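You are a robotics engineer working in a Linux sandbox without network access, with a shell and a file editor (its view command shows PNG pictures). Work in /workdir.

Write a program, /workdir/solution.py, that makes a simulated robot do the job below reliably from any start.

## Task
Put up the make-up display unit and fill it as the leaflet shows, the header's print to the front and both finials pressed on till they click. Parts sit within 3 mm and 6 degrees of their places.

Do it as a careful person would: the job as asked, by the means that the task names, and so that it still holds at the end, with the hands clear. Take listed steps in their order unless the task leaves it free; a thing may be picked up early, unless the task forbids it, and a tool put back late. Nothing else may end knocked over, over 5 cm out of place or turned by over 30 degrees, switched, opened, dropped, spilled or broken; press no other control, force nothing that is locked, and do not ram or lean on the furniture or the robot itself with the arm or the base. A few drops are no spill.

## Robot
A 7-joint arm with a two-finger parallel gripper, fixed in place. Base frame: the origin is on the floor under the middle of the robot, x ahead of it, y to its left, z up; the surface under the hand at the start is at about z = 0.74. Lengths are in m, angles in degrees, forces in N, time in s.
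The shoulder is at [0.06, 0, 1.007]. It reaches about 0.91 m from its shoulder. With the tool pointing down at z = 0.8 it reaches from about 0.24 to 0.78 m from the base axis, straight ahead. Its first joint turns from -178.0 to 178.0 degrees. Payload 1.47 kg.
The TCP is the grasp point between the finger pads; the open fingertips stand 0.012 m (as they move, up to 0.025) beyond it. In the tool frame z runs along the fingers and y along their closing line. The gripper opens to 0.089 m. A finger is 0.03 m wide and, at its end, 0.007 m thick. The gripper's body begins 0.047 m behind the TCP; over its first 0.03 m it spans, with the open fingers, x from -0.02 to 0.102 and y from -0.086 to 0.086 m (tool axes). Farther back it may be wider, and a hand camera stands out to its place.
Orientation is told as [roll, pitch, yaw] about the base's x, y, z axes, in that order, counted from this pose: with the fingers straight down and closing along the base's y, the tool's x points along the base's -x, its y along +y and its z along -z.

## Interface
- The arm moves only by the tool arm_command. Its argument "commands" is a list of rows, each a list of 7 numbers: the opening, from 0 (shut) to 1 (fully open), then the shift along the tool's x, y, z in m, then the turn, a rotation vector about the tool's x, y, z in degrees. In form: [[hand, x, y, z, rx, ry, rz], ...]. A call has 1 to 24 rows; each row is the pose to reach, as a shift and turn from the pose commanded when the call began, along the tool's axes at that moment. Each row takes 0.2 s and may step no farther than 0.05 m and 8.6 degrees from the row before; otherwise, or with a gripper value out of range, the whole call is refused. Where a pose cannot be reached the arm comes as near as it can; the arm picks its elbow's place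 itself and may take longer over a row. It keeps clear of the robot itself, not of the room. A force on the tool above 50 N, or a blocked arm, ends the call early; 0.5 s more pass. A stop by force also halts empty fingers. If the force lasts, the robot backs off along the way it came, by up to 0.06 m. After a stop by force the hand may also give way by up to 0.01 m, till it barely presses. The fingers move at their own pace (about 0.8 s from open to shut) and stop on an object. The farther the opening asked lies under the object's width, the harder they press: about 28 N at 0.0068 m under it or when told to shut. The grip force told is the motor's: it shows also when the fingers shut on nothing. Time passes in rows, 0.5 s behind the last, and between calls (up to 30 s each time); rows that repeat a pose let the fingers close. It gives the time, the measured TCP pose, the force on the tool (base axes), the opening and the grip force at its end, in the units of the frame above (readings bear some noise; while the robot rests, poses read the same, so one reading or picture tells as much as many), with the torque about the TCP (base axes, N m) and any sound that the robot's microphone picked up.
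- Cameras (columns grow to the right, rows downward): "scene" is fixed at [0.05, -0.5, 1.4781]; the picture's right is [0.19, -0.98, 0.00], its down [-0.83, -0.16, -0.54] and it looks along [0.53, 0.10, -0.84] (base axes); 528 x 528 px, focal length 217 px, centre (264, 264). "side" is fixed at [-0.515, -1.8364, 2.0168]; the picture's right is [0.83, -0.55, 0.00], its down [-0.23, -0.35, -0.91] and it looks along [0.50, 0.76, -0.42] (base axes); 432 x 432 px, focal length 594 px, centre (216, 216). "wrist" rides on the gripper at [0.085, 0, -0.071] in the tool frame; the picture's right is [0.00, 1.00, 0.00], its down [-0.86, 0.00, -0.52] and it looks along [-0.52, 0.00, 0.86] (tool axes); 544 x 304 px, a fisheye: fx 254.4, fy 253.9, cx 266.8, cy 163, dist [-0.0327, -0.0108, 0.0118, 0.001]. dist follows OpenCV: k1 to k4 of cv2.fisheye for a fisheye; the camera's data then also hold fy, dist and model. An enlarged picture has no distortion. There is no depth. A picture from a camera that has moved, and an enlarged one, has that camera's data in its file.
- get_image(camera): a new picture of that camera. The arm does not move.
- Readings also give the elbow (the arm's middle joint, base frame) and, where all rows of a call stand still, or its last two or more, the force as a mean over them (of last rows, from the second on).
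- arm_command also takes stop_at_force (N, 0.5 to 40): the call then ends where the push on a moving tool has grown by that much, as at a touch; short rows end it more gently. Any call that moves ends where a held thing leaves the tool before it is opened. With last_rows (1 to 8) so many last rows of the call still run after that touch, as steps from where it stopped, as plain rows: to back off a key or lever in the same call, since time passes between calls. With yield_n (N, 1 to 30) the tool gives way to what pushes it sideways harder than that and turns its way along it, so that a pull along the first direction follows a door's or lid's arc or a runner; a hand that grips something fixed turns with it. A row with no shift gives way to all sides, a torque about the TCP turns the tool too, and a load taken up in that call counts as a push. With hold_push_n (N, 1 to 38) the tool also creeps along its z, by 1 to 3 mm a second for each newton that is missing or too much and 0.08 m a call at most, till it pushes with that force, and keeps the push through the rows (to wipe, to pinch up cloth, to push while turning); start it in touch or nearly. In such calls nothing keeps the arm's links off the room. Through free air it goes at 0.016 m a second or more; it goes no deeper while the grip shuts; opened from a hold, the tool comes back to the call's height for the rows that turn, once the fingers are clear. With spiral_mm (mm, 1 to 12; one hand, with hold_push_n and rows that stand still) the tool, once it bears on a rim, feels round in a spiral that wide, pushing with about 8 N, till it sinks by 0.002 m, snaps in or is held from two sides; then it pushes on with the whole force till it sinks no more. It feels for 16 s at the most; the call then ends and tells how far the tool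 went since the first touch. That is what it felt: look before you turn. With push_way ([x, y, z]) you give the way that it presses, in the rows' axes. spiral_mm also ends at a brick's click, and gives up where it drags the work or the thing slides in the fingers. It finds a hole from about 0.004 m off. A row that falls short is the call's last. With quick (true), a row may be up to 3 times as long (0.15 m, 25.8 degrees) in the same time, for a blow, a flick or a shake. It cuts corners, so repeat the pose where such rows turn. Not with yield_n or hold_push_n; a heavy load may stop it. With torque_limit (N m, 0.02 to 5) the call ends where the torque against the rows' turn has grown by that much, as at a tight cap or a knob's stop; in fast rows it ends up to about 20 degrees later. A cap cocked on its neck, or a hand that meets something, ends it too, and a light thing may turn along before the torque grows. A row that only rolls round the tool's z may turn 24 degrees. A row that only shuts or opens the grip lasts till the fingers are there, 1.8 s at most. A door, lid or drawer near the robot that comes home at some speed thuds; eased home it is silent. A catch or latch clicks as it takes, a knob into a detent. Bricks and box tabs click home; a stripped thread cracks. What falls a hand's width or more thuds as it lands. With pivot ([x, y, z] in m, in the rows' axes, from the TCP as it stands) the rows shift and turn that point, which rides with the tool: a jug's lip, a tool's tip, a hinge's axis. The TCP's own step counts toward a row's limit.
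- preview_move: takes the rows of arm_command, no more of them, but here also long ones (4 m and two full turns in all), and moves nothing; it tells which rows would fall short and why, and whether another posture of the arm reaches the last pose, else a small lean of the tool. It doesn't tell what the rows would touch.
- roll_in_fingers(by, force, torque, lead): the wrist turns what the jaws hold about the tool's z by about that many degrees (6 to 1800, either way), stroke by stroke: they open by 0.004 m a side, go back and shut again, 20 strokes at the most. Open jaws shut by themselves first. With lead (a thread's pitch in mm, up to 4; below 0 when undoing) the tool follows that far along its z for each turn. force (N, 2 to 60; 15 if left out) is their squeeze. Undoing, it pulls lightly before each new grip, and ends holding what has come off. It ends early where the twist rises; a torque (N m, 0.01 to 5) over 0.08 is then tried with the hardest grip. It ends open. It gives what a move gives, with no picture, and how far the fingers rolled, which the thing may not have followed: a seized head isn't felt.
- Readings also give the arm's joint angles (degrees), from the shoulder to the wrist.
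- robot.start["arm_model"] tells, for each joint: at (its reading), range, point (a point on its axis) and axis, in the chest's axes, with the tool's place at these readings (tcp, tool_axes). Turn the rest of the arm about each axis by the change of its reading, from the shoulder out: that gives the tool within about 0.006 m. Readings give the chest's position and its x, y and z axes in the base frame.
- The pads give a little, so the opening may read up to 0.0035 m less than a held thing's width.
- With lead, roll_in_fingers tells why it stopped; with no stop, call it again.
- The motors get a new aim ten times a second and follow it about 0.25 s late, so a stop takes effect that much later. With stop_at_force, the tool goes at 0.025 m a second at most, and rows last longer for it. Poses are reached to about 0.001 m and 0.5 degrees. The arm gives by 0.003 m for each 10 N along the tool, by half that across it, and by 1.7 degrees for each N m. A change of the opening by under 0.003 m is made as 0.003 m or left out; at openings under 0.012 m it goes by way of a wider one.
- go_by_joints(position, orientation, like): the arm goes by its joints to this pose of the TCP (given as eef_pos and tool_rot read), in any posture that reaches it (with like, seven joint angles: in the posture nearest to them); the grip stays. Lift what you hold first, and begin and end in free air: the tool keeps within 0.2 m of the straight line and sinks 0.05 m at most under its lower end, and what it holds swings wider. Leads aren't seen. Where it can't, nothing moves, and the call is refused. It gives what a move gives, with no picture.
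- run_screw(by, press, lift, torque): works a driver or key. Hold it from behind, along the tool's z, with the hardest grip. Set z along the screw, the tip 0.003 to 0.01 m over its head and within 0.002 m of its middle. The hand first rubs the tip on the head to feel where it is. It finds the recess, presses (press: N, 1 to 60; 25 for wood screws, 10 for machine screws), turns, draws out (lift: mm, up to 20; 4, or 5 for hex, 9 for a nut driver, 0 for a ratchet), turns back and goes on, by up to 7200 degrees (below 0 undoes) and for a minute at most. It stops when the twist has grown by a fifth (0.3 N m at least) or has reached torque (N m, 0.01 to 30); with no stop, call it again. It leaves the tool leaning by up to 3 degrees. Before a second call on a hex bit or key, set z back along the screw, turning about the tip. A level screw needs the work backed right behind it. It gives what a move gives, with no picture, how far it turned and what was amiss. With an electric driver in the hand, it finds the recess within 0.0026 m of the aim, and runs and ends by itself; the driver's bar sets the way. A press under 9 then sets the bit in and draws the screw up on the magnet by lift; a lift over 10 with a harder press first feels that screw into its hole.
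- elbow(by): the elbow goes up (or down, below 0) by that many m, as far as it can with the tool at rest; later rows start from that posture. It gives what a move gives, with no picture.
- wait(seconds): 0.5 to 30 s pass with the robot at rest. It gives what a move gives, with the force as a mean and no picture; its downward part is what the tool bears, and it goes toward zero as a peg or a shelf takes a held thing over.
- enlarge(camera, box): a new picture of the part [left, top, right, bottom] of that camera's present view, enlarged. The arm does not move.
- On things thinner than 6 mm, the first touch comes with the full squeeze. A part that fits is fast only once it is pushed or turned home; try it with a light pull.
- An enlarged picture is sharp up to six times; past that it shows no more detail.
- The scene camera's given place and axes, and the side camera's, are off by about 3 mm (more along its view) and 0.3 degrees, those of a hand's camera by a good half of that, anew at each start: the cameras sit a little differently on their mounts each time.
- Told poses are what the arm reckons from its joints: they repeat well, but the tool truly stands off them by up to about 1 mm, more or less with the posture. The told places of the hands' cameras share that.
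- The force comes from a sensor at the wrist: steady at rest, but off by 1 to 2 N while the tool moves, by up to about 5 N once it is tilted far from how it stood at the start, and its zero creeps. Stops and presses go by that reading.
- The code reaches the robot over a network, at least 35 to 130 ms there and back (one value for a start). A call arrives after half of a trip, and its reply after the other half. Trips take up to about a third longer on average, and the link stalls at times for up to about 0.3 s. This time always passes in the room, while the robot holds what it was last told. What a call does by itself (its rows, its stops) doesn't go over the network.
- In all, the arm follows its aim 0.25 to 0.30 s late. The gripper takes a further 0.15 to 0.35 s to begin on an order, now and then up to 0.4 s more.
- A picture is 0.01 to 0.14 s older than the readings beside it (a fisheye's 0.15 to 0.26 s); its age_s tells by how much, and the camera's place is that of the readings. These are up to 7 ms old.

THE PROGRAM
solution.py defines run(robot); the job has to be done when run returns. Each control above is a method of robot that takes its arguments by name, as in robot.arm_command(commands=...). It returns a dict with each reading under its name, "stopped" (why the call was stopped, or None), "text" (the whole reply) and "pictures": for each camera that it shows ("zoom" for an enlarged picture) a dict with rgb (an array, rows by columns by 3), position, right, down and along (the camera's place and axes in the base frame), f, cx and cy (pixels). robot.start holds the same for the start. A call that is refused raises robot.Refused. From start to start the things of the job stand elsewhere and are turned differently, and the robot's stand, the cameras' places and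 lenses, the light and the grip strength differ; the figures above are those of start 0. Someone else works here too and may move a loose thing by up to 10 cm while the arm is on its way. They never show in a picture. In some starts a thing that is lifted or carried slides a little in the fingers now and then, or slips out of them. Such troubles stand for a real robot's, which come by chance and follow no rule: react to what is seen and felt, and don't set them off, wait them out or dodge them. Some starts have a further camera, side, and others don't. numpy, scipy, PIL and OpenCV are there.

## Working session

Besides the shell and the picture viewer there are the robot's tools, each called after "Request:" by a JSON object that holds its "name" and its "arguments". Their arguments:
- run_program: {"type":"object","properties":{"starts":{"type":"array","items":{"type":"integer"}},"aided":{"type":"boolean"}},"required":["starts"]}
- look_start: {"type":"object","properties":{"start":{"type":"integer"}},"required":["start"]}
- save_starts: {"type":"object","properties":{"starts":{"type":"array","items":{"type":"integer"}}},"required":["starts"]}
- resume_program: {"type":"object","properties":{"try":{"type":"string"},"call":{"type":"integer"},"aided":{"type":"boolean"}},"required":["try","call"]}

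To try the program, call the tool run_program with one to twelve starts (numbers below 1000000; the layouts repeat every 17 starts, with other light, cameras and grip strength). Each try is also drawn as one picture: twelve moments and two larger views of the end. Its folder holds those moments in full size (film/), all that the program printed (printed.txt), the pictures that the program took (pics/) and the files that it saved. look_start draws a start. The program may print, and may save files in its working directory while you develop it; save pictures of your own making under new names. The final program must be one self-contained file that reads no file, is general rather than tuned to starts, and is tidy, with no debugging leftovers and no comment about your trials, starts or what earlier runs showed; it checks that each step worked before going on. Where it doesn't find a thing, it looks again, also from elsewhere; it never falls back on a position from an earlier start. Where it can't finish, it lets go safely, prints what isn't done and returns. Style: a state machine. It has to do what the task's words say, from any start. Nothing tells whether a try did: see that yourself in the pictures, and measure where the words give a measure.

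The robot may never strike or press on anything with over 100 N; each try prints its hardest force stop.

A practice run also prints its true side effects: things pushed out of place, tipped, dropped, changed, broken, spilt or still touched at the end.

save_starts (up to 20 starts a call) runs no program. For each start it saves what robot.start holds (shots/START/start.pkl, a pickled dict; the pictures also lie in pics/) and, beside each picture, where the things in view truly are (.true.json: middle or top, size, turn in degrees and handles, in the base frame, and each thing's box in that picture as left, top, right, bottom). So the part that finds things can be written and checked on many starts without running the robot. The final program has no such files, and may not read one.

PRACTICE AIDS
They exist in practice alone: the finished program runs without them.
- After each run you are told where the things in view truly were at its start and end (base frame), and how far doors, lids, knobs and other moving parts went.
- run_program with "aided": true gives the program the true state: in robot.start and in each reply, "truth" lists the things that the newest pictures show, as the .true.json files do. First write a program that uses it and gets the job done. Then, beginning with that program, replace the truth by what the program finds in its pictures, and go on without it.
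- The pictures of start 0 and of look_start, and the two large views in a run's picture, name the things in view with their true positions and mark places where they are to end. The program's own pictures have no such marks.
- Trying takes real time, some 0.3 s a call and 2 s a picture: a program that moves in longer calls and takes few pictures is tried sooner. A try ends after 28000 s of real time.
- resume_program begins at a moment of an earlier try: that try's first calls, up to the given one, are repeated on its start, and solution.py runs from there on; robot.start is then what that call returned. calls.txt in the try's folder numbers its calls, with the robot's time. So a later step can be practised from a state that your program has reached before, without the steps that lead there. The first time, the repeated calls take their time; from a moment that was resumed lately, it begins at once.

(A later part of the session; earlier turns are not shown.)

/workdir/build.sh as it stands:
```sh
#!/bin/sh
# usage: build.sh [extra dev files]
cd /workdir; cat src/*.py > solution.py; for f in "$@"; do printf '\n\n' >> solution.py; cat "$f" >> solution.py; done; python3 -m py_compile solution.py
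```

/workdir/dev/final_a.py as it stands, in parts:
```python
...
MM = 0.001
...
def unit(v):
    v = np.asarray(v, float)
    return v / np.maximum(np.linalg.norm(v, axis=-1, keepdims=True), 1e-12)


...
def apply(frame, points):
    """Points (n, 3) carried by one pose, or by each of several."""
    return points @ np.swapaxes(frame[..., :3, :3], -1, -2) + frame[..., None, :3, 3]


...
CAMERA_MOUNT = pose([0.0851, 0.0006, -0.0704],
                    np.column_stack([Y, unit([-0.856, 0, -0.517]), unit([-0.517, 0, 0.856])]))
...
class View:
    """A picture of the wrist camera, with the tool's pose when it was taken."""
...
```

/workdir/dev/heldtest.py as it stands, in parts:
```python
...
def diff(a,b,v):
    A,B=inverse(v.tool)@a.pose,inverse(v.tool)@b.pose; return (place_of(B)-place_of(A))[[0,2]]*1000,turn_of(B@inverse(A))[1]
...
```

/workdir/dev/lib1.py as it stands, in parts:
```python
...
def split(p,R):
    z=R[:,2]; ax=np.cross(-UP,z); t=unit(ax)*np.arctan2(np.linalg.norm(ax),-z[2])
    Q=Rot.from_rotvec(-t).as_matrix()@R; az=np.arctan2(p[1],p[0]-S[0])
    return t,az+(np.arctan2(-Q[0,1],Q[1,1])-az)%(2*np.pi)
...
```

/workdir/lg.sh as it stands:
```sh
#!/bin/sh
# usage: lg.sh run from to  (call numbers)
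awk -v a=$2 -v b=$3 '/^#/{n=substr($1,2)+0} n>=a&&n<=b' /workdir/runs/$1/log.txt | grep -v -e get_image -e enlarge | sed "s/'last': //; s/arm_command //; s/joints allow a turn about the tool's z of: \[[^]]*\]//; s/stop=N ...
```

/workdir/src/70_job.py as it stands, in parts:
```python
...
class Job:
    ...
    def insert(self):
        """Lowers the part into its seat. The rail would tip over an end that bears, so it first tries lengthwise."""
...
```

View /workdir/v/a.png

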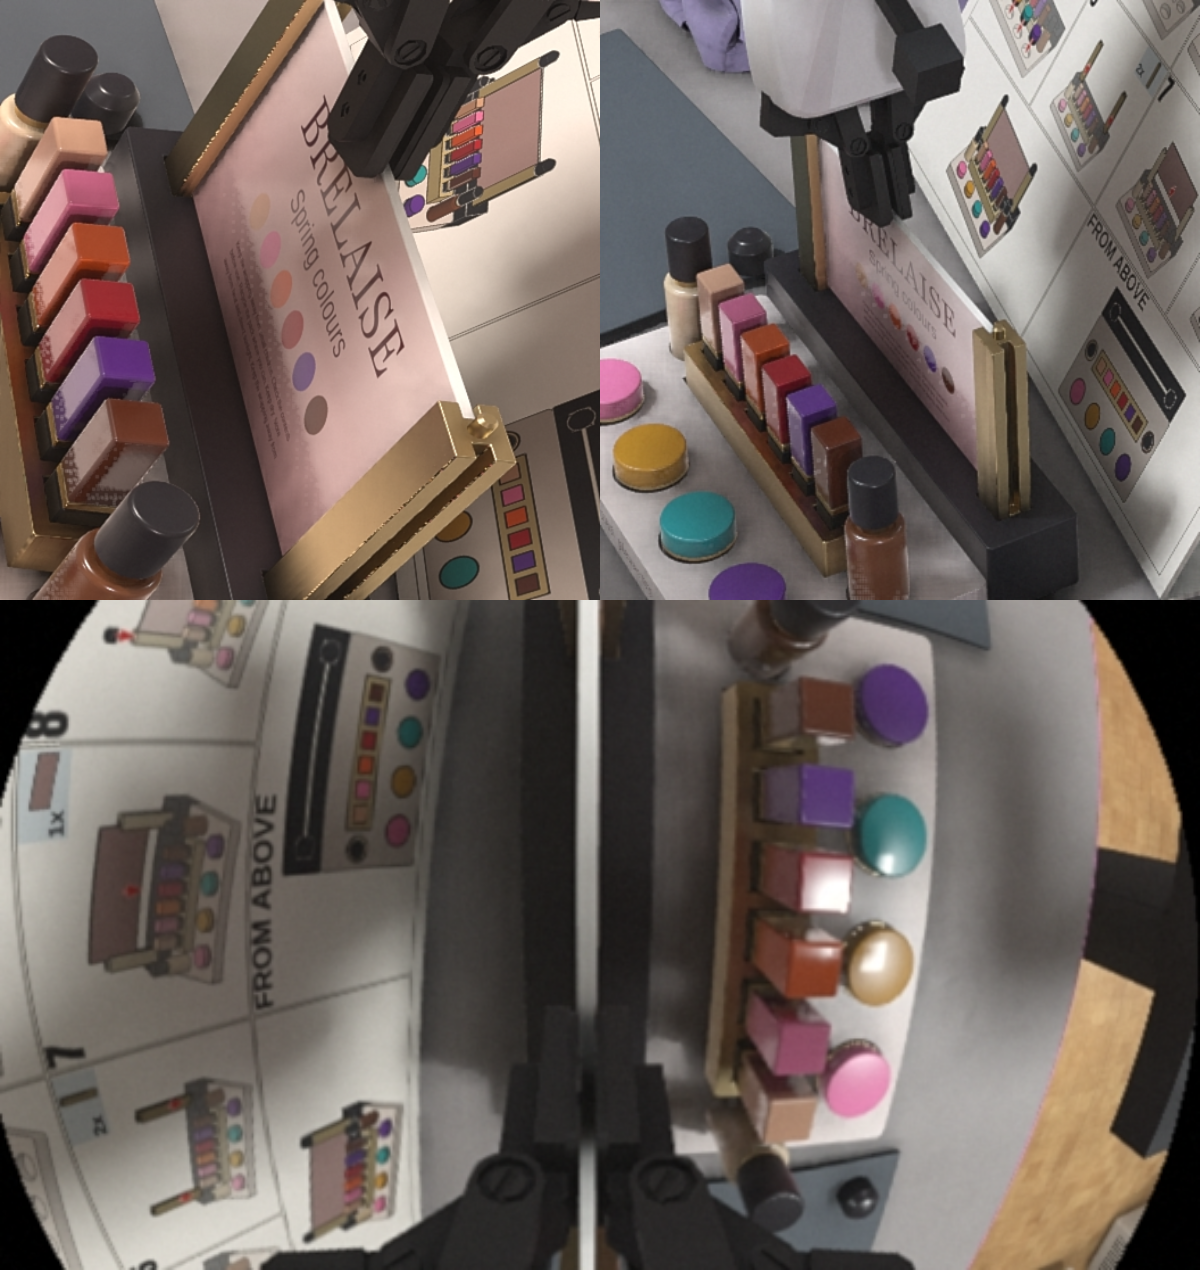

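```bash
cd /workdir && ./build.sh dev/rec.py dev/trace.py && echo built
```

```text
built
```

Request:
{"name": "run_program", "arguments": {"starts": [5001]}}

```text
start 5001: the program ran to its end; ended at 683 s after 501 calls; force stops 0; side effects: none; picture: runs/038_start5001/film.png
truly, at the start (base frame, m): tester unit base middle [0.669, -0.029, 0.763], turned -90.0 degrees; lipstick rail middle [0.527, 0.272, 0.764], turned -145.0 degrees; beige tester lipstick middle [0.609, 0.402, 0.785], turned 71.0 degrees; pink tester lipstick middle [0.657, 0.328, 0.785], turned -141.0 degrees; orange tester lipstick middle [0.659, 0.17, 0.785], turned 6.0 degrees; red tester lipstick middle [0.458, 0.417, 0.749], turned -99.0 degrees; purple tester lipstick middle [0.686, 0.28, 0.785], turned 82.0 degrees; brown tester lipstick middle [0.696, 0.396, 0.785], turned 62.0 degrees; pink shadow pot middle [0.643, -0.295, 0.76], turned 9.0 degrees; gold shadow pot middle [0.519, -0.202, 0.76], turned 120.0 degrees; teal shadow pot middle [0.508, -0.392, 0.758], turned -90.0 degrees; purple shadow pot middle [0.567, -0.276, 0.76], turned -90.0 degrees; light foundation bottle middle [0.619, -0.353, 0.792], turned -35.0 degrees; dark foundation bottle middle [0.589, -0.223, 0.792], turned 116.0 degrees; grooved post middle [0.657, -0.21, 0.818], turned -90.0 degrees; grooved post middle [0.657, -0.41, 0.818], turned -90.0 degrees
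truly, at the end (base frame, m): tester unit base middle [0.669, -0.029, 0.763], turned -90.0 degrees; lipstick rail middle [0.665, -0.03, 0.769], turned 90.0 degrees; beige tester lipstick middle [0.665, 0.04, 0.798], turned 0.0 degrees; pink tester lipstick middle [0.666, 0.012, 0.798], turned 90.0 degrees; orange tester lipstick middle [0.666, -0.017, 0.798], turned -180.0 degrees; red tester lipstick middle [0.666, -0.045, 0.798], turned -90.0 degrees; purple tester lipstick middle [0.666, -0.072, 0.798], turned 90.0 degrees; brown tester lipstick middle [0.667, -0.1, 0.798], turned 90.0 degrees; pink shadow pot middle [0.605, 0.06, 0.766], turned 119.0 degrees; gold shadow pot middle [0.605, 0.0, 0.766], turned 150.0 degrees; teal shadow pot middle [0.606, -0.06, 0.766], turned -95.0 degrees; purple shadow pot middle [0.606, -0.12, 0.766], turned -59.0 degrees; light foundation bottle middle [0.665, 0.081, 0.797], turned -72.0 degrees; dark foundation bottle middle [0.666, -0.14, 0.797], turned 64.0 degrees; grooved post middle [0.736, 0.076, 0.823], turned -89.0 degrees; grooved post middle [0.738, -0.134, 0.823], turned -90.0 degrees
The display unit is up and filled.
```

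```bash
cd /workdir && cp dev/final_a.py solution.py && R=$(ls -t runs | head -1) && echo $R && grep -n "header" runs/$R/log.txt | cut -c1-190 | head -50
```

```text
038_start5001
52:     header [ 728.4 -310.9  748. ] tilt 0.0 yaw -90.2
637:   plan header -> header mark 5.6 lean 15 w 0.004 grip [-26.   0.  96.] q7 77/99 cpu 0.5
638:== approach after #367 header
643:   locate header [ 729.3 -310.5  748.1] tilt 0.0 yaw -90.3 moved [0.9 0.4 0.2] share 0.94/0.94/51
644:== grasp after #371 header
648:== carry after #374 header
654:== align after #379 header
661:== thread after #383 header
672:== insert after #393 header
676:== release after #396 header
680:   locate header [737.7 -29.1 786.1] tilt 0.0 yaw -89.6 moved [ 0.2 -0.  -0.9] share 0.94/0.94/99
681:== choose after #399 header
848:     header [737.7 -29.1 786.1] tilt 0.0 yaw -89.6
```

```bash
cd /workdir && cat > dev/callpics.py <<'EOF'
"""callpics.py RUN: maps picture calls to their files"""
import sys,glob,os,json,numpy as np
def table(run):
    r='/workdir/runs/'+run
    calls=[(int(l.split()[0]),float(l.split()[1]),l.split()[3]) for l in open(r+'/calls.txt') if l.split()[3] in('get_image','enlarge')]
    fs=sorted([f for f in glob.glob(r+'/pics/*.png') if not os.path.basename(f).startswith('000_')],key=lambda f:int(os.path.basename(f).split('_')[0]))
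    return calls,fs
if __name__=='__main__':
    c,f=table(sys.argv[1]); print(len(c),len(f)); print(f[:5]); print(json.load(open(f[-1][:-4]+'.json')))
EOF
python3 dev/callpics.py 036_start5001; ls runs/036_start5001/pics/*.png | sed 's/.*\///' | sort -n | awk -F_ '$1>330 && $1<470' | tr '\n' ' '; ./lg.sh 038_start5001 367 398 215; grep -n "def fit_held" -A32 src/40_find.py
```

```text
264 264
['/workdir/runs/036_start5001/pics/004_wrist.png', '/workdir/runs/036_start5001/pics/005_zoom.png', '/workdir/runs/036_start5001/pics/007_wrist.png', '/workdir/runs/036_start5001/pics/008_zoom.png', '/workdir/runs/036_start5001/pics/010_wrist.png']
{'position': [0.7791, 0.1392, 1.1508], 'right': [0.0537, -0.9942, -0.093], 'down': [-0.9554, -0.0782, 0.2847], 'along': [-0.2903, 0.0735, -0.9541], 'f': 325.9, 'cx': 273.9, 'cy': 294.4, 'age_s': 0.235}
333_zoom.png 337_wrist.png 338_zoom.png 340_zoom.png 347_wrist.png 348_zoom.png 351_zoom.png 355_zoom.png 359_wrist.png 360_zoom.png 367_wrist.png 368_zoom.png 371_zoom.png 375_zoom.png 379_wrist.png 380_zoom.png 387_wrist.png 388_zoom.png 391_zoom.png 395_zoom.png 398_wrist.png 399_zoom.png 408_wrist.png 409_zoom.png 412_zoom.png 423_zoom.png 426_zoom.png 437_zoom.png 440_zoom.png 443_zoom.png 458_zoom.png 466_wrist.png 467_zoom.png 469_wrist.png    locate right post [ 738.5 -134.   752.6] tilt 0.1 yaw -89.6 moved [0.2 0.2 0.5] share 0.89/0.87/125
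== choose after #367 right post
   plan header -> header mark 5.6 lean 15 w 0.004 grip [-26.   0.  96.] q7 77/99 cpu 0.5
== approach after #367 header
#368 {'n': 1, [0.3483, 0.0022, 0.0001, -0.0081, 0.0, -0.0, -0.0]} -> t529.0 p[0.7329, -0.1342, 0.9413] r[0.4, 14.9, -179.9] F[-0.3, -0.4, -0.8] w0.0312 q[-10, 33, -2, 80, 5, 52, -15]  | 
#369 {'n': 14, [0.1685, -0.0163, 0.1505, 0.044, -22.5842, 0.5812, 87.308]} -> t532.4 p[0.7284, -0.2854, 0.8952] r[-0.9, 15.1, 89.4] F[-0.3, -0.6, -0.4] w0.0152 q[-9, 59, -24, 46, 7, 72, 68]  | mF: [-0.27, -0.75, -0.
   locate header [ 729.3 -310.5  748.1] tilt 0.0 yaw -90.3 moved [0.9 0.4 0.2] share 0.94/0.94/51
== grasp after #371 header
#372 {'n': 1, [0.1685, -0.0034, -0.0009, 0.0095, -0.2848, 0.0673, -0.1688]} -> t533.4 p[0.7294, -0.2845, 0.886] r[-0.5, 15.2, 89.5] F[-0.2, -1.0, 0.0] w0.0152 q[-9, 60, -24, 45, 7, 72, 68]  | 
#373 {'stop_at_force': 6.0, 'n': 10, [0.1685, -0.0109, 0.0003, 0.0406, -0.4456, -0.2149, -0.2145]} -> t536.0 p[0.729, -0.2842, 0.8434] r[0.0, 14.9, 89.7] F[-0.3, -0.7, -0.3] w0.0152 q[-8, 62, -24, 48, 8, 67, 68]  | 
#374 {'n': 1, [0.0, 0.0, 0.0, 0.0, 0.0, 0.0, 0.0]} -> t537.4 p[0.7291, -0.2842, 0.8436] r[0.0, 14.9, 89.7] F[-0.2, -0.7, -0.2] w0.004 q[-8, 62, -24, 48, 8, 67, 68]  | mF: [-0.29, -0.77, -0.27] 
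== carry after #374 header
#375 {'n': 4, [0.0, 0.0064, 0.0, -0.0242, 0.0, -0.0, -0.0]} -> t538.8 p[0.7293, -0.2843, 0.8682] r[0.0, 14.9, 89.7] F[-0.4, -0.7, -0.7] w0.004 q[-9, 61, -24, 45, 7, 71, 68]  | 
#376 {'n': 2, [0.0, 0.0085, 0.0015, -0.0339, 0.8965, 0.3066, 0.2385]} -> t540.0 p[0.7273, -0.2843, 0.9031] r[-1.0, 15.1, 89.4] F[-0.2, -0.8, -0.7] w0.004 q[-9, 58, -24, 45, 7, 73, 68]  | 
#377 elbow {'by': 0.2} -> t541.1 p[0.7277, -0.2841, 0.9033] r[-1.0, 15.1, 89.4] F[-0.3, -0.7, -0.7] w0.004 q[-16, 56, -8, 45, -8, 73, 73]  | out of reach, approached as far as the arm can: row 1
#378 {'n': 10, [0.0, -0.2389, -0.0046, -0.1926, 2.6313, -0.5249, -0.0978]} -> t543.7 p[0.7319, -0.0021, 1.026] r[-3.5, 14.8, 89.8] F[-0.3, -0.7, -0.8] w0.004 q[7, 44, -4, 45, -12, 88, 94]  | mF: [-0.1, 0.03, -0.99] 
== align after #379 header
   held foot shift [ 0.05  0.03 -0.3 ] turn [0.04 0.03 0.23] share 0.93/0.93/48 ok=True
#381 {'n': 1, [0.0, 0.0012, -0.0001, 0.0004, -0.0384, -0.2328, 0.0446]} -> t544.9 p[0.732, -0.0037, 1.0256] r[-3.4, 14.5, 89.6] F[-0.1, -1.0, -1.0] w0.004 q[7, 44, -4, 45, -12, 88, 94]  | 
#382 {'stop_at_force': 6.0, 'n': 10, [0.0, -0.0102, -0.0018, 0.0366, -2.1834, 0.2634, -0.7752]} -> t547.5 p[0.7357, -0.0032, 0.9886] r[-0.9, 14.7, 90.2] F[-0.4, -0.6, -0.9] w0.004 q[7, 48, -4, 44, -12, 88, 94]  | mF
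   held foot shift [ 0.06  0.   -0.3 ] turn [ 0.01  0.04 -0.02] share 0.93/0.93/48 ok=True
== thread after #383 header
#384 {'n': 2, [0.0, 0.0052, 0.0002, -0.0047, 0.5029, -3.7047, -0.0938]} -> t548.5 p[0.7359, -0.0077, 0.9939] r[-1.4, 11.1, 90.6] F[-0.2, -0.3, -1.0] w0.004 q[5, 47, -3, 46, -9, 87, 92]  | 
#385 {'stop_at_force': 3.0, 'n': 10, [0.0, -0.0029, -0.0004, 0.0111, -0.7637, -0.0622, 0.0923]} -> t550.5 p[0.7363, -0.0069, 0.9912] r[-1.2, 11.4, 90.6] F[-0.3, -0.3, 0.5] w0.004 q[5, 47, -3, 45, -9, 87, 92] stop=st
#386 {'n': 1, [0.0, 0.0007, 0.0008, -0.0031, 0.1206, -0.397, 0.2333]} -> t551.3 p[0.7355, -0.0065, 0.994] r[-1.1, 10.5, 90.4] F[-0.5, -0.4, -1.1] w0.004 q[4, 47, -3, 44, -8, 88, 92]  | 
#387 {'n': 1, [0.0, 0.0006, -0.0003, -0.0003, 0.3347, 0.499, -0.2628]} -> t552.1 p[0.735, -0.0079, 0.9939] r[-1.6, 10.9, 90.3] F[-0.3, -0.5, -0.8] w0.004 q[5, 46, -3, 46, -9, 86, 93]  | 
#388 {'stop_at_force': 3.0, 'n': 11, [0.0, -0.0031, -0.0017, 0.0111, -0.8303, 0.1298, -0.4859]} -> t554.0 p[0.7365, -0.0069, 0.9909] r[-1.1, 11.4, 90.9] F[-0.1, -0.5, -0.5] w0.004 q[5, 47, -3, 45, -9, 87, 92] stop=s
#389 {'n': 1, [0.0, 0.0008, 0.0006, -0.0034, 0.2395, -0.3901, 0.2475]} -> t554.8 p[0.7355, -0.0078, 0.994] r[-1.1, 10.9, 90.9] F[-0.4, -0.6, -0.9] w0.004 q[4, 47, -3, 44, -9, 88, 92]  | 
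#390 {'n': 1, [0.0, -0.0007, 0.0004, -0.0006, 0.0886, 0.1085, 0.7968]} -> t555.6 p[0.735, -0.0066, 0.9947] r[-1.5, 10.8, 89.8] F[-0.4, -0.6, -1.1] w0.004 q[5, 47, -3, 46, -9, 87, 93]  | 
#391 {'stop_at_force': 3.0, 'n': 11, [0.0, -0.002, -0.0009, 0.0122, -0.7878, 0.2254, -0.4187]} -> t558.4 p[0.7361, -0.0069, 0.9821] r[-0.4, 10.9, 90.0] F[-0.3, -0.6, -0.8] w0.004 q[5, 48, -3, 44, -9, 88, 93]  | 
#392 {'n': 2, [0.0, 0.004, -0.0002, 0.0005, 0.2397, 0.1373, -0.2259]} -> t559.4 p[0.7367, -0.0111, 0.9822] r[-0.5, 11.4, 90.5] F[-0.3, -0.4, -0.8] w0.004 q[4, 48, -3, 45, -9, 87, 92]  | 
#393 {'stop_at_force': 3.0, 'n': 9, [0.0, -0.0081, -0.0002, 0.0063, -0.3193, 3.4118, 0.1949]} -> t561.7 p[0.7367, -0.0048, 0.9738] r[-0.4, 14.7, 90.3] F[-0.4, -0.4, -0.6] w0.004 q[7, 48, -4, 46, -11, 86, 94]  | 
== insert after #393 header
#394 {'stop_at_force': 6.0, 'n': 24, [0.0, -0.0133, -0.0, 0.044, 0.0575, 0.0004, -0.2172]} -> t567.1 p[0.7368, -0.0032, 0.9282] r[-0.5, 14.7, 90.3] F[-0.3, -0.7, -0.9] w0.004 q[7, 47, -5, 56, -12, 78, 96]  | 
#395 {'stop_at_force': 6.0, 'n': 24, [0.0, -0.0121, 0.0002, 0.0457, -0.0425, 0.0002, -0.2172]} -> t572.5 p[0.737, -0.0024, 0.8817] r[-0.4, 14.7, 90.7] F[-1.2, -0.3, -0.5] w0.004 q[7, 48, -5, 62, -12, 71, 97]  | 
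#396 {'stop_at_force': 6.0, 'n': 2, [0.0, -0.0005, 0.0, 0.0047, -0.044, 0.0031, 0.1697]} -> t574.0 p[0.737, -0.0031, 0.8817] r[-0.4, 14.7, 90.7] F[-0.9, -0.6, -0.3] w0.004 q[7, 48, -5, 62, -12, 71, 97] stop=stopped 
== release after #396 header
#397 {'n': 1, [0.1685, 0.0, 0.0, 0.0, 0.0, 0.0, 0.0]} -> t575.1 p[0.737, -0.003, 0.8817] r[-0.4, 14.7, 90.7] F[-0.3, -0.7, -0.6] w0.0148 q[7, 48, -5, 62, -12, 71, 97]  | mF: [-0.46, -0.63, -0.47] 
#398 {'n': 6, [0.1685, 0.0115, -0.0003, -0.044, 0.0, -0.0, 0.0]} -> t576.9 p[0.7371, -0.0029, 0.927] r[-0.4, 14.7, 90.7] F[-0.3, -0.7, -0.6] w0.0148 q[7, 47, -5, 56, -11, 78, 96]  | mF: [-0.36, -0.75, -0.5] 
359:def fit_held(thing, view, others):
360-    """The fit of a thing that may have slid and turned between the pads; None if the picture doesn't tell."""
361-    axes = view.tool[:3, :3]
362-    still = fit(thing, [view], others, 0.002, (0.5, 0.5, 1, 0.5, 0.5, 0.5), axes)
363-    if still.amount < IN_SIGHT:
364-        return still._replace(thing=thing)
365-    if still.weakest > CLEAR_FIT + 0.1:
366-        return still
367-    if len(visible_outline(view, thing, others)) < 0.8 * len(visible_outline(view, thing, [])):
368-        return still if convincing(still, CLEAR_FIT) else None
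369-
370-    def worth(result):
371-        distance, angle = apart(*(inverse(t.pose) @ view.tool for t in (thing, result.thing)))
372-        return (result.share + result.weakest) / 2 - 4 / (result.amount + 4) - 3 * distance - 0.003 * angle
373-
374-    angles, slack = ((0,), 0.5) if thing.kind == "finial" else ((0, -10, 10, -22, 22), 4)  # its outline shows no turn
375-    slides = (view.tool @ pose([x * MM, 0, z * MM]) @ turn(angle * Y) @ inverse(view.tool)
376-              for x, z, angle in product((0, -7, 7), (-6, 0, 6, 12, 18), angles))
377-    slid = max((fit(thing.at(slide @ thing.pose), [view], others, 0.004, (3, 0.5, 3, 0.5, slack, 0.5), axes)
378-                for slide in slides), key=worth)
379-    if convincing(slid, CLEAR_FIT) and worth(slid) > worth(still) + 0.08:
380-        return slid
381-    return still if convincing(still, SURE_FIT) else None
382-
383-
384-def table_extent(colours):
385-    """The corners of the table's top, as far as it lies in the searched area."""
386-    axes = [np.arange(low, high, 0.005) for low, high in AREA.T]
387-    grid = np.stack([*np.meshgrid(*axes, indexing="ij"), np.full([len(a) for a in axes], TABLE_Z)], -1)
388-    wood, seen = paint_share(grid, "floor", colours)
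389-    patches = ndimage.label(np.pad(wood > 0.4, 1, constant_values=True))[0]
390-    floor = (patches == patches[0, 0])[1:-1, 1:-1]  # brass has its colour too, but doesn't reach the area's rim
391-    spans, strip = [], abs(axes[1]) < 0.4
```

```bash
cd /workdir && cat > /tmp/t.py <<'EOF'
import sys,json,cv2,numpy as np
sys.path.insert(0,'/workdir'); sys.path.insert(0,'/workdir/dev')
from callpics import table
c,f=table('036_start5001')
ims=[]
for (n,t,k),p in zip(c,f):
    if k=='enlarge' and (356<n<425 or 512<n<600):
        j=json.load(open(p[:-4]+'.json'))
        R=np.array([j['right'],j['down'],j['along']]).T
        M=np.array([[0,1,0],[-0.86,0,-0.52],[-0.52,0,0.86]]).T
        T=R@M.T; tcp=np.array(j['position'])-T@[0.085,0,-0.071]
        if tcp[2]<1.06:
            print(n,t,p.split('/')[-1],tcp.round(4))
            if len(ims)<16:
                im=cv2.resize(cv2.imread(p),(310,310),interpolation=cv2.INTER_AREA); cv2.putText(im,str(n),(3,14),0,0.5,(0,255,255),2); ims.append(im)
ims+=[0*ims[0]]*(-len(ims)%4)
cv2.imwrite('v/a.png',np.vstack([np.hstack(ims[i:i+4]) for i in range(0,len(ims),4)]))
EOF
python3 /tmp/t.py
```

```text
360 541.5 399_zoom.png [ 0.7295 -0.2842  0.8943]
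369 552.7 409_zoom.png [ 0.7318 -0.002   1.0252]
372 556.2 412_zoom.png [ 0.7363 -0.0024  0.9868]
382 595.2 423_zoom.png [7.360e-01 1.000e-04 9.924e-01]
385 597.2 426_zoom.png [ 0.7352 -0.0022  0.9886]
395 635.9 437_zoom.png [ 0.7348 -0.0034  0.994 ]
398 638.1 440_zoom.png [ 7.351e-01 -9.000e-04  9.891e-01]
401 640.2 443_zoom.png [ 0.7356 -0.0011  0.9914]
415 685.3 458_zoom.png [ 0.7276 -0.2844  0.9082]
424 694.9 467_zoom.png [ 0.6501 -0.3725  1.0572]
514 825.7 560_zoom.png [ 0.7227 -0.2985  0.8953]
516 827.9 562_zoom.png [ 0.7243 -0.2939  0.8887]
525 838.8 572_zoom.png [ 0.7326 -0.0227  1.0264]
528 843.4 575_zoom.png [ 0.7381 -0.0236  0.9822]
531 845.7 578_zoom.png [ 0.7373 -0.0235  0.9767]
548 892.6 596_zoom.png [ 0.725  -0.2911  0.8955]
556 902.5 604_zoom.png [ 0.649  -0.3722  1.0571]
559 904.6 607_zoom.png [ 0.4454 -0.4121  1.0418]
562 906.4 610_zoom.png [ 0.3926 -0.1947  1.0419]
565 908.8 613_zoom.png [ 0.5139 -0.0494  1.0449]
571 913.0 619_zoom.png [0.3991 0.166  1.043 ]
574 915.5 622_zoom.png [0.4455 0.4059 1.0422]
577 918.0 625_zoom.png [0.6244 0.4126 1.0477]
580 919.6 628_zoom.png [0.7144 0.1443 1.0597]
586 941.5 635_zoom.png [ 0.7229 -0.296   0.9068]
594 952.0 643_zoom.png [ 0.7317 -0.0088  1.0236]
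597 955.7 646_zoom.png [ 0.7363 -0.0093  0.9839]
```

View /workdir/v/a.png

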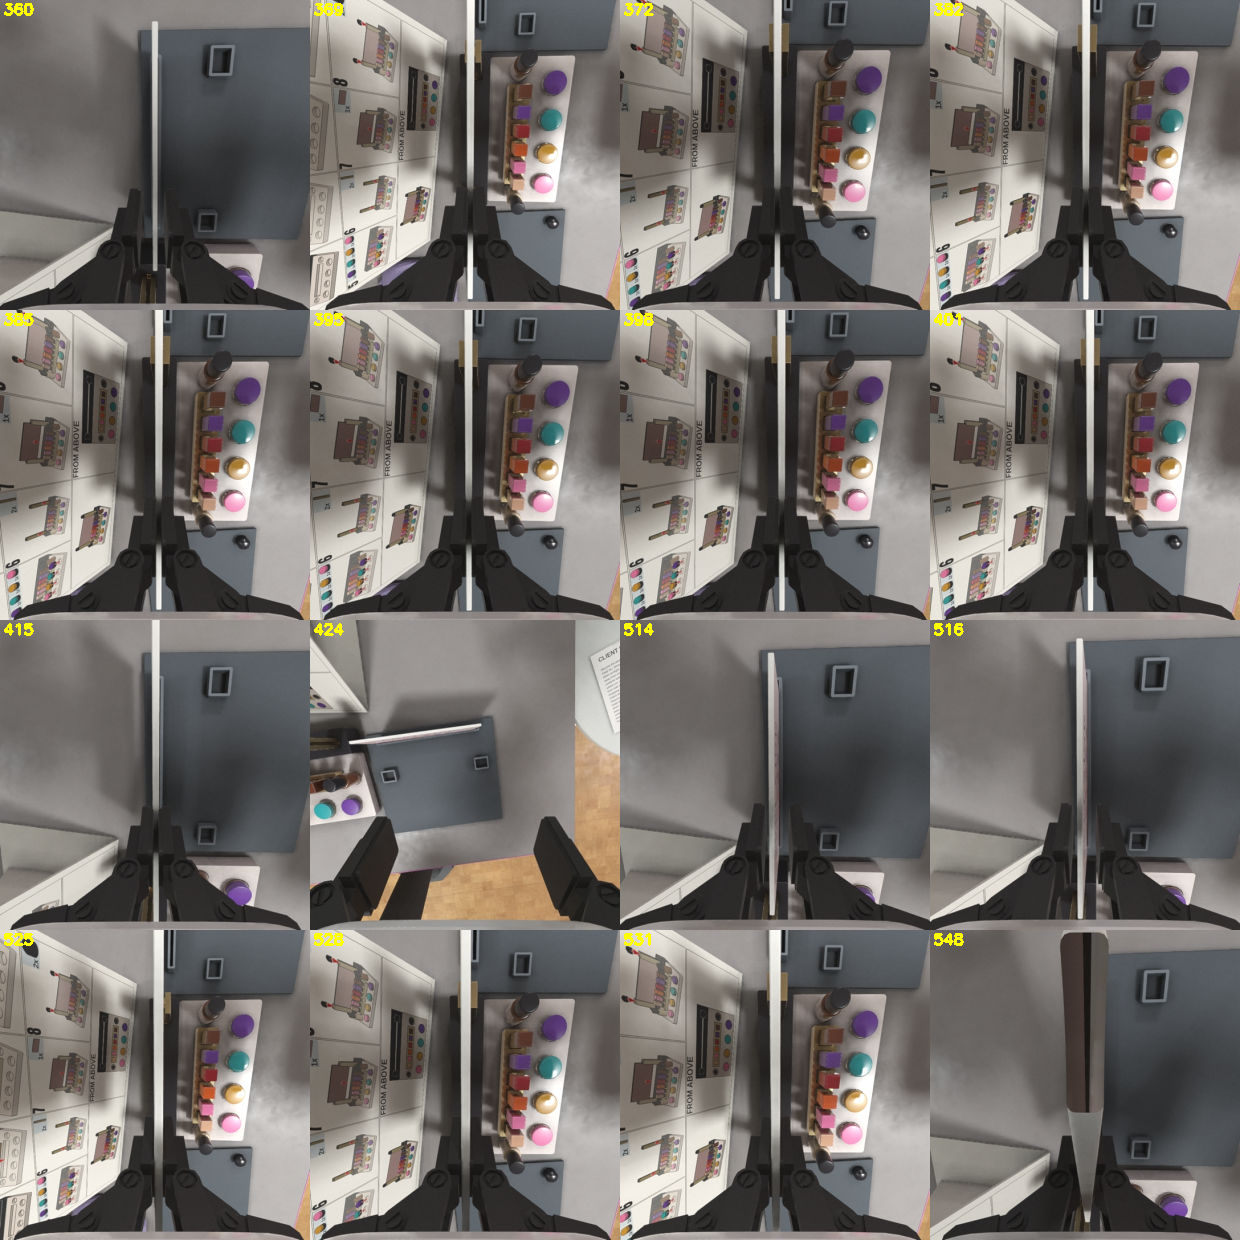

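```bash
cd /workdir && cat src/30_view.py
```

```text
# ------------------------------------------------------- the hand and its eye

FULL_OPENING = 0.089
CAMERA_MOUNT = pose([0.0851, 0.0006, -0.0704],
                    np.column_stack([Y, unit([-0.856, 0, -0.517]), unit([-0.517, 0, 0.856])]))


def fingertip(opening):
    """How far the fingertips stand beyond the TCP at this opening."""
    return np.sqrt(0.056 ** 2 - (opening / 2 - 0.0085) ** 2) - 0.031


def hand_shape(opening, with_camera=True):
    hand = Shape("hand", 5, 1)
    h, t = opening / 2 / MM, fingertip(opening) / MM

    def block(x, y, z):
        hand.solid((x[1] - x[0], abs(y[1] - y[0])), z, at=(np.mean(x), np.mean(y)))

    for s in (-1, 1):
        block((-15.5, 15.5), (s * h, s * (h + 7.3)), (t - 40, t - 2))
        block((-13.5, 13.5), (s * h, s * (h + 7.3)), (t - 10, t))
        block((-9, 9), (s * (h + 7), s * (h + 13.5)), (t - 42, t - 8))
        block((-14.5, 14.5), (s * (h + 2), s * (h + 18)), (-60, t - 39))
        block((-10, 10), (s * (h + 10), s * (h + 32)), (-70, t - 47))
        block((-8, 8), (s * (h + 20), s * min(h + 51, 87)), (-80, t - 60))
    block((-24, 31), (-52, 52), (-65, -47))
    if with_camera:
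        block((-31, 34), (-52, 52), (-100, -65))
        block((-40, 40), (-50, 50), (-300, -100))
        block((-53, -30), (-18, 18), (-122, -82))
        block((73, 109), (-17, 17), (-98, -64))
        block((35, 85), (-10, 10), (-122, -85))
    return hand.done()


class View:
    """A picture of the wrist camera, with the tool's pose when it was taken."""

    def __init__(self, picture, opening, mount):
        self.rgb = picture["rgb"]
        self.focal = np.array([picture["f"], picture.get("fy", picture["f"])])
        self.centre = np.array([picture["cx"], picture["cy"]]) - 0.5
        self.fisheye = [float(k) for k in picture["dist"]] if picture.get("model") == "fisheye" else None
        axes = np.column_stack([picture["right"], picture["down"], picture["along"]])
        self.tool = pose(picture["position"], Rotation.from_matrix(axes).as_matrix()) @ inverse(CAMERA_MOUNT)
        self.mount_at(mount)
        self.hand = hand_shape(opening, with_camera=False)

    @cached_property
    def shade(self):
        return cv2.GaussianBlur(np.log(self.rgb.astype(np.float32) + 40), (0, 0), 0.7)

    @property
    def grid(self):
        """The column and row of each pixel."""
        return np.moveaxis(np.indices(self.rgb.shape[:2], np.float32)[::-1], 0, -1)

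    def mount_at(self, mount):
        self.camera = self.told = self.tool @ mount

    @property
    def eye(self):
        return place_of(self.camera)

    def project(self, points):
        p = (points - self.eye.astype(points.dtype)) @ self.camera[:3, :3].astype(points.dtype)
        if self.fisheye is None:
            scale = 1 / np.maximum(p[..., 2], 1e-4)
        else:
            r = np.hypot(p[..., 0], p[..., 1]) + 1e-9
            a = np.arctan2(r, p[..., 2])
            scale = a * self._bend(np.minimum(a, 1.5) ** 2) / r
        return self.centre.astype(p.dtype) + self.focal.astype(p.dtype) * p[..., :2] * scale[..., None]

    def _bend(self, square):
        k = self.fisheye
        return 1 + square * (k[0] + square * (k[1] + square * (k[2] + square * k[3])))

    def rays(self, pixels):
        p = (pixels - self.centre) / self.focal
        if self.fisheye is None:
            ahead = np.ones(p.shape[:-1])
        else:
            bent = a = np.linalg.norm(p, axis=-1) + 1e-9
            for _ in range(6):
                a = bent / self._bend(a ** 2)
            ahead = bent / np.tan(a)
        return unit(np.concatenate([p, ahead[..., None]], -1)) @ self.camera[:3, :3].T

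    def inside(self, pixels, border=3):
        ok = ((pixels > border) & (pixels < np.array(self.rgb.shape[1::-1]) - 1 - border)).all(-1)
        if self.fisheye is not None:
            ok &= np.linalg.norm(pixels - self.centre, axis=-1) < self.focal[0]
        return ok

    def shows(self, points, radius):
        """Whether a ball around each point may reach into the picture."""
        size = 1.5 * self.focal[0] * radius / np.linalg.norm(points - self.eye, axis=-1)
        half = np.array(self.rgb.shape[1::-1]) / 2
        return (np.abs(self.project(points) - half) < half + size[..., None]).all(-1)

    def hidden(self, points, things, grow=0.0):
        """Which points the hand or one of the things hides."""
        out = np.zeros(len(points), bool)
        if not len(points):
            return out
        way = unit(points - self.eye)
        for shape, frame, margin in [(self.hand, self.tool, 1.5 * MM)] + [
                (t.shape, t.pose, grow) for t in things]:
            to = apply(frame, shape.middle[None])[0] - self.eye
            near = ~out & (dot(to, to) - np.maximum(way @ to, 0) ** 2 < (shape.radius + 0.003) ** 2)
            if near.any():
                back = inverse(frame)
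                out[near] = shape.blocks(apply(back, self.eye[None])[0], apply(back, points[near]), margin)
        return out

    def sample(self, image, pixels):
        flat = pixels.reshape(-1, 2).astype(np.float32)
        rows = -(-len(flat) // 1024)
        grid = np.resize(flat, (rows, 1024, 2))
        values = cv2.remap(image, grid, None, cv2.INTER_LINEAR, borderMode=cv2.BORDER_REPLICATE)
        return values.reshape(rows * 1024, -1)[:len(flat)].reshape(pixels.shape[:-1] + image.shape[2:])


class Thing:
    def __init__(self, name, shape, frame, paint=None):
        self.name, self.shape, self.pose, self.paint = name, shape, frame, paint

    def at(self, frame):
        return Thing(self.name, self.shape, frame, self.paint)

    @property
    def middle(self):
        return apply(self.pose, self.shape.middle[None])[0]

    @property
    def kind(self):
        return self.shape.kind

    @property
    def corners(self):
        return apply(self.pose, self.shape.corners)

    @property
    def tilt(self):
        return float(angle_between(self.pose[:3, 2], Z))


# -------------------------------------------------------------- edge fitting

Match = namedtuple("Match", "index points normals offsets strength weight pixel")
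# The share of a thing's visible edges that was found, the same in the worst direction, and their amount.
Fit = namedtuple("Fit", "thing share weakest amount")


def visible_outline(view, thing, others):
    """Indices of the thing's outline points that this view shows."""
    points, _, weight = thing.shape.outline(apply(inverse(thing.pose), view.eye[None])[0])
    world = apply(thing.pose, points)
    index = np.flatnonzero((weight > 0) & view.inside(view.project(world)))
    lifted = world[index] + unit(view.eye - world[index]) * 2.5 * MM
    keep = ~view.hidden(lifted, others)
    back = inverse(thing.pose)
    keep &= ~thing.shape.blocks(apply(back, view.eye[None])[0], apply(back, lifted),
                                -0.3 * MM - 0.3 * thing.shape.bevels[:, None, None])
    return index[keep]


def match_edges(view, thing, index, reach):
    """Looks across each outline point for the picture's edge, up to reach away.

    Each match says that the point has to move by its offset along its normal.
    """
    points, tangents, weight = thing.shape.outline(apply(inverse(thing.pose), view.eye[None])[0])
    points, tangents = apply(thing.pose, points[index]), tangents[index] @ thing.pose[:3, :3].T
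    normals = unit(np.cross(tangents, points - view.eye))
    here = view.project(points)
    along = view.project(points + tangents * MM) - here
    across = unit(along)[:, ::-1] * [1, -1]
    gain = dot(view.project(points + normals * MM) - here, across) / MM
    across, gain = across * np.sign(gain)[:, None], np.maximum(np.abs(gain), 1.0)
    stride = np.maximum(reach * gain / 10, 0.5)
    steps = np.arange(-12, 13)
    slide = np.array([-1, 0, 1]) * min(thing.shape.step / 3, 1.5 * MM) / MM
    pixels = (here[:, None, None] + (stride[:, None] * steps)[..., None, None] * across[:, None, None]
              + slide[:, None] * along[:, None, None])
    profile = view.sample(view.shade, pixels).mean(2)
    change = np.linalg.norm(profile[:, 2:] - profile[:, :-2], axis=-1) / np.minimum(stride, 1.5)[:, None]
    before, middle, after = change[:, :-2], change[:, 1:-1], change[:, 2:]
    away = steps[2:-2] * stride[:, None] / np.maximum(reach * gain, 1.5)[:, None]
    merit = (middle >= before) * (middle >= after) * middle / (middle + 0.3) * np.exp(-1.2 * away ** 2)
    best = merit.argmax(1)
    rows = np.arange(len(best))
    a, b, c = before[rows, best], middle[rows, best], after[rows, best]
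    shift = steps[2:-2][best] + np.clip(0.5 * (a - c) / np.minimum(a - 2 * b + c, -1e-6), -0.5, 0.5)
    strength = (merit[rows, best] > 0) * b ** 2 / (b ** 2 + 0.09 ** 2)
    return Match(index, points, normals, shift * stride / gain, strength, weight[index], 1 / gain)


def match_weights(match, scale):
    scale = np.maximum(scale, 0.7 * match.pixel)
    return (match.weight * match.strength / (1 + (match.offsets / scale) ** 2) ** 2
            / ((0.3 * MM) ** 2 + (0.6 * match.pixel) ** 2))


def nudged(frame, step, about):
    """The pose after a shift step[:3] and a turn step[3:] (radians) about a point."""
    return shifted(turned_about(frame, about, np.degrees(step[3:])), step[:3])


def edge_equations(match, about, scale):
    """Rows and weights of the least-squares step for a shift and a turn."""
    rows = np.hstack([match.normals, np.cross(match.points - about, match.normals)])
    return rows, match_weights(match, scale) * min(1.0, 30 / max(match.weight.sum(), 1))


def fit(thing, views, others, reach, slack, axes=np.eye(3)):
    """Moves a thing onto its edges in the pictures.

    slack holds how far its present pose may be off, along (mm) and about
    (degrees) the given axes.
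    """
    start = thing
    frame = np.kron(np.eye(2), axes)
    prior = frame @ np.diag(1 / np.r_[np.multiply(slack[:3], MM), np.radians(slack[3:])] ** 2) @ frame.T
    reaches = [r for r in reach * 0.7 ** np.arange(8) if r > MM] + [MM, MM]
    for count, reach in enumerate(reaches):
        if count % 3 == 0:
            shown = [(view, visible_outline(view, thing, others)) for view in views]
        matches = [match_edges(view, thing, index, reach) for view, index in shown if len(index) > 3]
        if not matches:
            return Fit(start, 0.0, 0.0, 0.0)
        drift = np.r_[thing.middle - start.middle, np.radians(turn_of(thing.pose @ inverse(start.pose)))]
        left, right = prior.copy(), -prior @ drift
        for match in matches:
            rows, weights = edge_equations(match, thing.middle, reach / 2)
            left += rows.T @ (rows * weights[:, None])
            right += rows.T @ (weights * match.offsets)
        thing = thing.at(nudged(thing.pose, np.linalg.solve(left, right), thing.middle))
    _, _, normals, offsets, strength, weight, pixel = (np.concatenate(column) for column in zip(*matches))
    found = weight * strength / (1 + (offsets / np.maximum(0.5 * MM, 0.6 * pixel)) ** 4)
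    share = found.sum() / (weight.sum() + 3)
    borne, shown = ((normals.T * w) @ normals + 3 * part * np.eye(3) for w, part in ((found, share), (weight, 1)))
    return Fit(thing, share, np.linalg.eigvals(np.linalg.solve(shown, borne)).real.min(), weight.sum())


def register(view, things):
    """Moves the camera from its told place to where the picture shows it to be among the things."""
    prior = 1 / np.r_[[MM] * 3, np.radians([0.15] * 3)] ** 2
    shown = [(t, visible_outline(view, t, [other for other in things if other is not t])) for t in things]
    for reach in 0.004 * 0.7 ** np.arange(5):
        drift = np.r_[view.eye - place_of(view.told), np.radians(turn_of(view.camera @ inverse(view.told)))]
        left, right = np.diag(prior), -prior * drift
        for match in (match_edges(view, thing, index, reach) for thing, index in shown if len(index) > 3):
            rows, weights = edge_equations(match, view.eye, reach / 2)
            left += rows.T @ (rows * weights[:, None])
            right -= rows.T @ (weights * match.offsets)
        view.camera = nudged(view.camera, np.linalg.solve(left, right), view.eye)
```

```bash
cd /workdir && cat src/10_geometry.py; cat dev/inject.py; cat dev/ed.py; grep -n "def fingertip" -A6 src/*.py
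```

```text
"""Puts up the make-up display unit and fills it as the leaflet shows.

Every thing on the table has a shape model. Things are found by colour in
several pictures of the wrist camera and placed exactly by fitting the model's
edges. Grasps and routes are planned against those models, and a state machine
takes the parts through the leaflet's steps, checking each one by eye.
"""
from collections import Counter, namedtuple
from copy import copy
from enum import Enum, auto
from functools import cached_property, lru_cache
from itertools import product

import cv2
import numpy as np
from scipy import ndimage
from scipy.spatial.transform import Rotation

# ------------------------------------------------------------------ geometry
# Poses are 4 x 4 matrices, lengths are in m, angles in degrees.

MM = 0.001
X, Y, Z = np.eye(3)


def unit(v):
    v = np.asarray(v, float)
    return v / np.maximum(np.linalg.norm(v, axis=-1, keepdims=True), 1e-12)


def dot(a, b):
    return np.sum(a * b, axis=-1)


def pose(place=(0, 0, 0), axes=None):
    place = np.asarray(place, float)
    axes = np.eye(3) if axes is None else np.asarray(axes, float)
    out = np.zeros(np.broadcast_shapes(place.shape[:-1], axes.shape[:-2]) + (4, 4))
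    out[..., :3, :3], out[..., :3, 3], out[..., 3, 3] = axes, place, 1
    return out


def turn(vector):
    """The pose that turns by a rotation vector."""
    return pose(axes=Rotation.from_rotvec(vector, degrees=True).as_matrix())


def turn_of(frame):
    return Rotation.from_matrix(frame[..., :3, :3]).as_rotvec(degrees=True)


def inverse(frame):
    axes = np.swapaxes(frame[..., :3, :3], -1, -2)
    return pose(-np.einsum("...ij,...j->...i", axes, frame[..., :3, 3]), axes)


def apply(frame, points):
    """Points (n, 3) carried by one pose, or by each of several."""
    return points @ np.swapaxes(frame[..., :3, :3], -1, -2) + frame[..., None, :3, 3]


def place_of(frame):
    return frame[..., :3, 3]


def shifted(frame, by):
    return pose(by) @ frame


def turned_about(frame, point, vector):
    return pose(point) @ turn(vector) @ pose(-point) @ frame


def heading(angle):
    angle = np.radians(angle)
    return np.stack([np.cos(angle), np.sin(angle), 0 * angle], axis=-1)


def bearing(v):
    return np.degrees(np.arctan2(v[..., 1], v[..., 0]))


def angle_between(a, b):
    return np.degrees(np.arccos(np.clip(dot(unit(a), unit(b)), -1, 1)))


def swing(a, b):
    """The shortest turn that takes direction a to direction b."""
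    return unit(np.cross(a, b)) * angle_between(a, b)[..., None]


def apart(a, b):
    """How far two poses lie apart: (distance, angle)."""
    return (np.linalg.norm(place_of(a) - place_of(b), axis=-1),
            np.linalg.norm(turn_of(inverse(a) @ b), axis=-1))


def spread(half, step):
    """Evenly spread values inside -half..half, about one step apart."""
    count = max(1, int(round(2 * half / step + 0.01)))
    return ((np.arange(count) + 0.5) / count * 2 - 1) * half
# practice only: lets go of some things on the way
import random as _random
_rng=_random.Random(); _dropped=set(); _DROP=dict(lipstick=.2,pot=.2,bottle=.25,finial=.0,post=.25,rail=.3,header=.0)
_travel=Job.travel
def travel(self,goal,opening=None):
    arm=self.arm
    if arm.grip is None or self.move.thing.name in _dropped: return _travel(self,goal,opening)
    _dropped.add(self.move.thing.name)
    if _rng.random()>_DROP[self.move.thing.kind]: return _travel(self,goal,opening)
    go=arm.go
    def dropgo(*stops,rest=0,step=ROW_STEP):
        if not rest: return go(*stops,rest=rest,step=step)
        f=_rng.random()*0.75; k=max(1,int(f*len(stops))); go(*stops[:k]); arm.opening=min(arm.width+0.012,0.088)
        note(f'@@ DROP {self.move.thing.name} at {f:.2f} {_desc(self.held.pose)}'); arm.rows([arm.tool]*3); arm.open_to(0); raise Trouble('(practice drop) '+self.move.thing.name)
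    arm.go=dropgo
    try: _travel(self,goal,opening)
    finally: del arm.go
Job.travel=travel
MOST_TROUBLES=40
def sub(p,*pairs):
    p='/workdir/'+(p if '/' in p else 'src/'+p); s=open(p).read()
    for a,b in zip(pairs[::2],pairs[1::2]):
        assert a in s,(p,a); s=s.replace(a,b)
    open(p,'w').write(s)
def between(p,a,b,new):
    p='/workdir/'+(p if '/' in p else 'src/'+p); s=open(p).read(); i=s.index(a); j=s.index(b,i) if b else len(s)
    open(p,'w').write(s[:i]+new+s[j:])
src/30_view.py:10:def fingertip(opening):
src/30_view.py-11-    """How far the fingertips stand beyond the TCP at this opening."""
src/30_view.py-12-    return np.sqrt(0.056 ** 2 - (opening / 2 - 0.0085) ** 2) - 0.031
src/30_view.py-13-
src/30_view.py-14-
src/30_view.py-15-def hand_shape(opening, with_camera=True):
src/30_view.py-16-    hand = Shape("hand", 5, 1)
```

```bash
cd /workdir && cat > dev/hw.py <<'EOF'
import sys,json,glob,os,cv2,numpy as np,pickle
sys.path.insert(0,'/workdir/dev')
from final_a import *
def load(p):
    j=json.load(open(p[:-4]+'.json')); j['rgb']=cv2.imread(p)[...,::-1].copy(); return View(j,0.004,CAMERA_MOUNT)
if __name__=='__main__':
    out=[]
    for r in sorted(glob.glob('/workdir/runs/03[0-8]_*')+glob.glob('/workdir/runs/02[5-9]_*')):
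        for f in sorted(glob.glob(r+'/pics/*_zoom.json'),key=lambda f:int(os.path.basename(f).split('_')[0])):
            j=json.load(open(f))
            if not 1.0<j['position'][2]<1.14 or int(os.path.basename(f).split('_')[0])<250: continue
            im=cv2.imread(f[:-5]+'.png',cv2.IMREAD_REDUCED_COLOR_2).min(2); c=int(j['cx']/2)
            if not 30<c<im.shape[1]-30: continue
            col=np.percentile(im[:150],10,axis=0)
            if col[c-5:c+5].max()>110 and col[c-14:c-9].min()<70 and col[c+9:c+14].min()<70: out.append(f[:-5]+'.png')
    pickle.dump(out,open('/workdir/dev/hw.pk','wb')); print(len(out),len({o.split('/')[3] for o in out}))
EOF
time python3 dev/hw.py; nproc
```

```text
62 22
2
real	0m5.690s
user	0m4.341s
sys	0m0.126s
```

```bash
cd /workdir && cat > dev/hw2.py <<'EOF'
from hw import *
from scipy import stats
def widths(view):
    grey=cv2.GaussianBlur(view.rgb.astype(np.float32).mean(2),(0,0),0.8,sigmaY=2)
    c=int(view.centre[0]); h=int(view.focal[0]*0.06)
    g=np.diff(grey[:,max(c-h,0):c+h],axis=1); rows=np.arange(4,len(g)-4,4); g=g[rows]
    col=np.percentile(grey[:300,max(c-h,0):c+h],20,axis=0); k=int(view.focal[0]*0.012); m=np.convolve(col,np.ones(2*k+1),'same')[h-k:h+k].argmax()+h-k
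    def peak(a):
        b=np.clip(a.argmax(1),1,a.shape[1]-2); r=np.arange(len(b)); p,q,s=a[r,b-1],a[r,b],a[r,b+1]
        return b+np.clip(0.5*(p-s)/np.minimum(p-2*q+s,-1e-6),-.5,.5),q
    l,ls=peak(g[:,:m]); r,rs=peak(-g[:,m:]); r=r+m
    ok=np.minimum(ls,rs)>12
    return rows[ok],(r-l)[ok]
def edge(view,W=4):
    rows,w=widths(view)
    if len(rows)<40: return None
    b,a=stats.siegelslopes(w,rows); good=abs(w-a-b*rows)<0.7
    if good.sum()<40: return None
    b,a=np.polyfit(rows[good],w[good],1); rr=np.array([0,300.]); depth=view.focal[0]*W*MM/(a+b*rr)
    p=np.c_[0*rr,(rr-view.centre[1])/view.focal[1],[1,1]]*depth[:,None]; p=apply(CAMERA_MOUNT,p)
    d=unit(p[0]-p[1]); n=np.cross(d,Y)
    return round(-(p[0]@n)*1000,1),round(np.degrees(np.arctan2(d[2],d[0])),1),int(good.sum())
if __name__=='__main__':
    for r in sorted(glob.glob('/workdir/runs/03[0-8]_*')+glob.glob('/workdir/runs/02[9]_*')):
        o=[]
        for f in sorted(glob.glob(r+'/pics/*_zoom.json'),key=lambda f:int(os.path.basename(f).split('_')[0])):
            j=json.load(open(f))
            if not 1.0<j['position'][2]<1.14 or int(os.path.basename(f).split('_')[0])<250 or not 100<j['cx']<450: continue
            v=load(f[:-5]+'.png'); e=edge(v)
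            if e: o.append(e); ff=v.focal[0]
        if o: print(r.split('/')[-1][:15].ljust(15),ff,*[f'{a}/{b}/{c}' for a,b,c in o[:12]])
EOF
cd dev && python3 hw2.py
```

```text
034_start211    323.9 7.0/-0.6/101 7.3/-0.4/101 7.1/-0.5/103
034_start212    321.9 6.6/15.4/105 6.5/15.3/106 -34.2/15.8/107
034_start213    323.9 6.3/0.1/93 7.2/0.8/92
034_start214    323.9 4.6/-14.5/77 4.6/-14.5/75
034_start215    323.5 9.8/3.0/75 9.6/2.5/72
034_start216    323.0 14.0/3.0/46 12.8/1.9/49
034_start217    323.9 7.1/-0.6/105 7.6/-0.2/103 7.2/-0.6/105
035_start218    323.9 7.2/-0.3/96 7.2/-0.2/103
035_start219    323.6 11.5/1.7/81 10.7/1.0/81
035_start220    323.7 10.6/0.3/49 9.8/-0.8/52
035_start221    323.7 12.1/1.6/68 12.3/1.6/70 12.1/1.4/66
035_start222    323.7 10.7/2.0/74 11.4/2.5/72
035_start223    323.5 11.1/2.8/61 10.0/1.6/59
035_start224    322.0 7.0/16.1/106 7.1/15.5/102 -35.2/15.2/107
036_start225    323.5 15.5/92.3/57 10.7/0.6/54 10.5/0.4/43
036_start226    323.9 10.0/-0.2/106 9.8/-0.4/107
036_start227    1120.1 3.2/15.7/85 3.6/15.9/89 -46.1/12.7/84 -69.7/-2.3/72
036_start5001   323.6 -18.1/15.6/106 -17.5/15.5/103 -19.0/14.8/107 -18.8/14.5/108 -18.2/14.8/107 -18.1/14.6/102 -17.5/15.2/104 18.5/23.1/103 17.6/21.3/97 16.6/16.3/111 3.7/-0.7/104 3.5/-0.9/107
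036_start6123   322.0 11.6/17.8/81 10.9/16.8/95 -30.8/15.7/108
036_start7345   323.9 5.5/0.3/96 4.9/-0.2/104
036_start8567   323.5 11.0/1.6/67 11.6/2.1/68
038_start5001   322.0 2.6/15.6/100 2.1/14.8/102 -40.2/14.9/109
```

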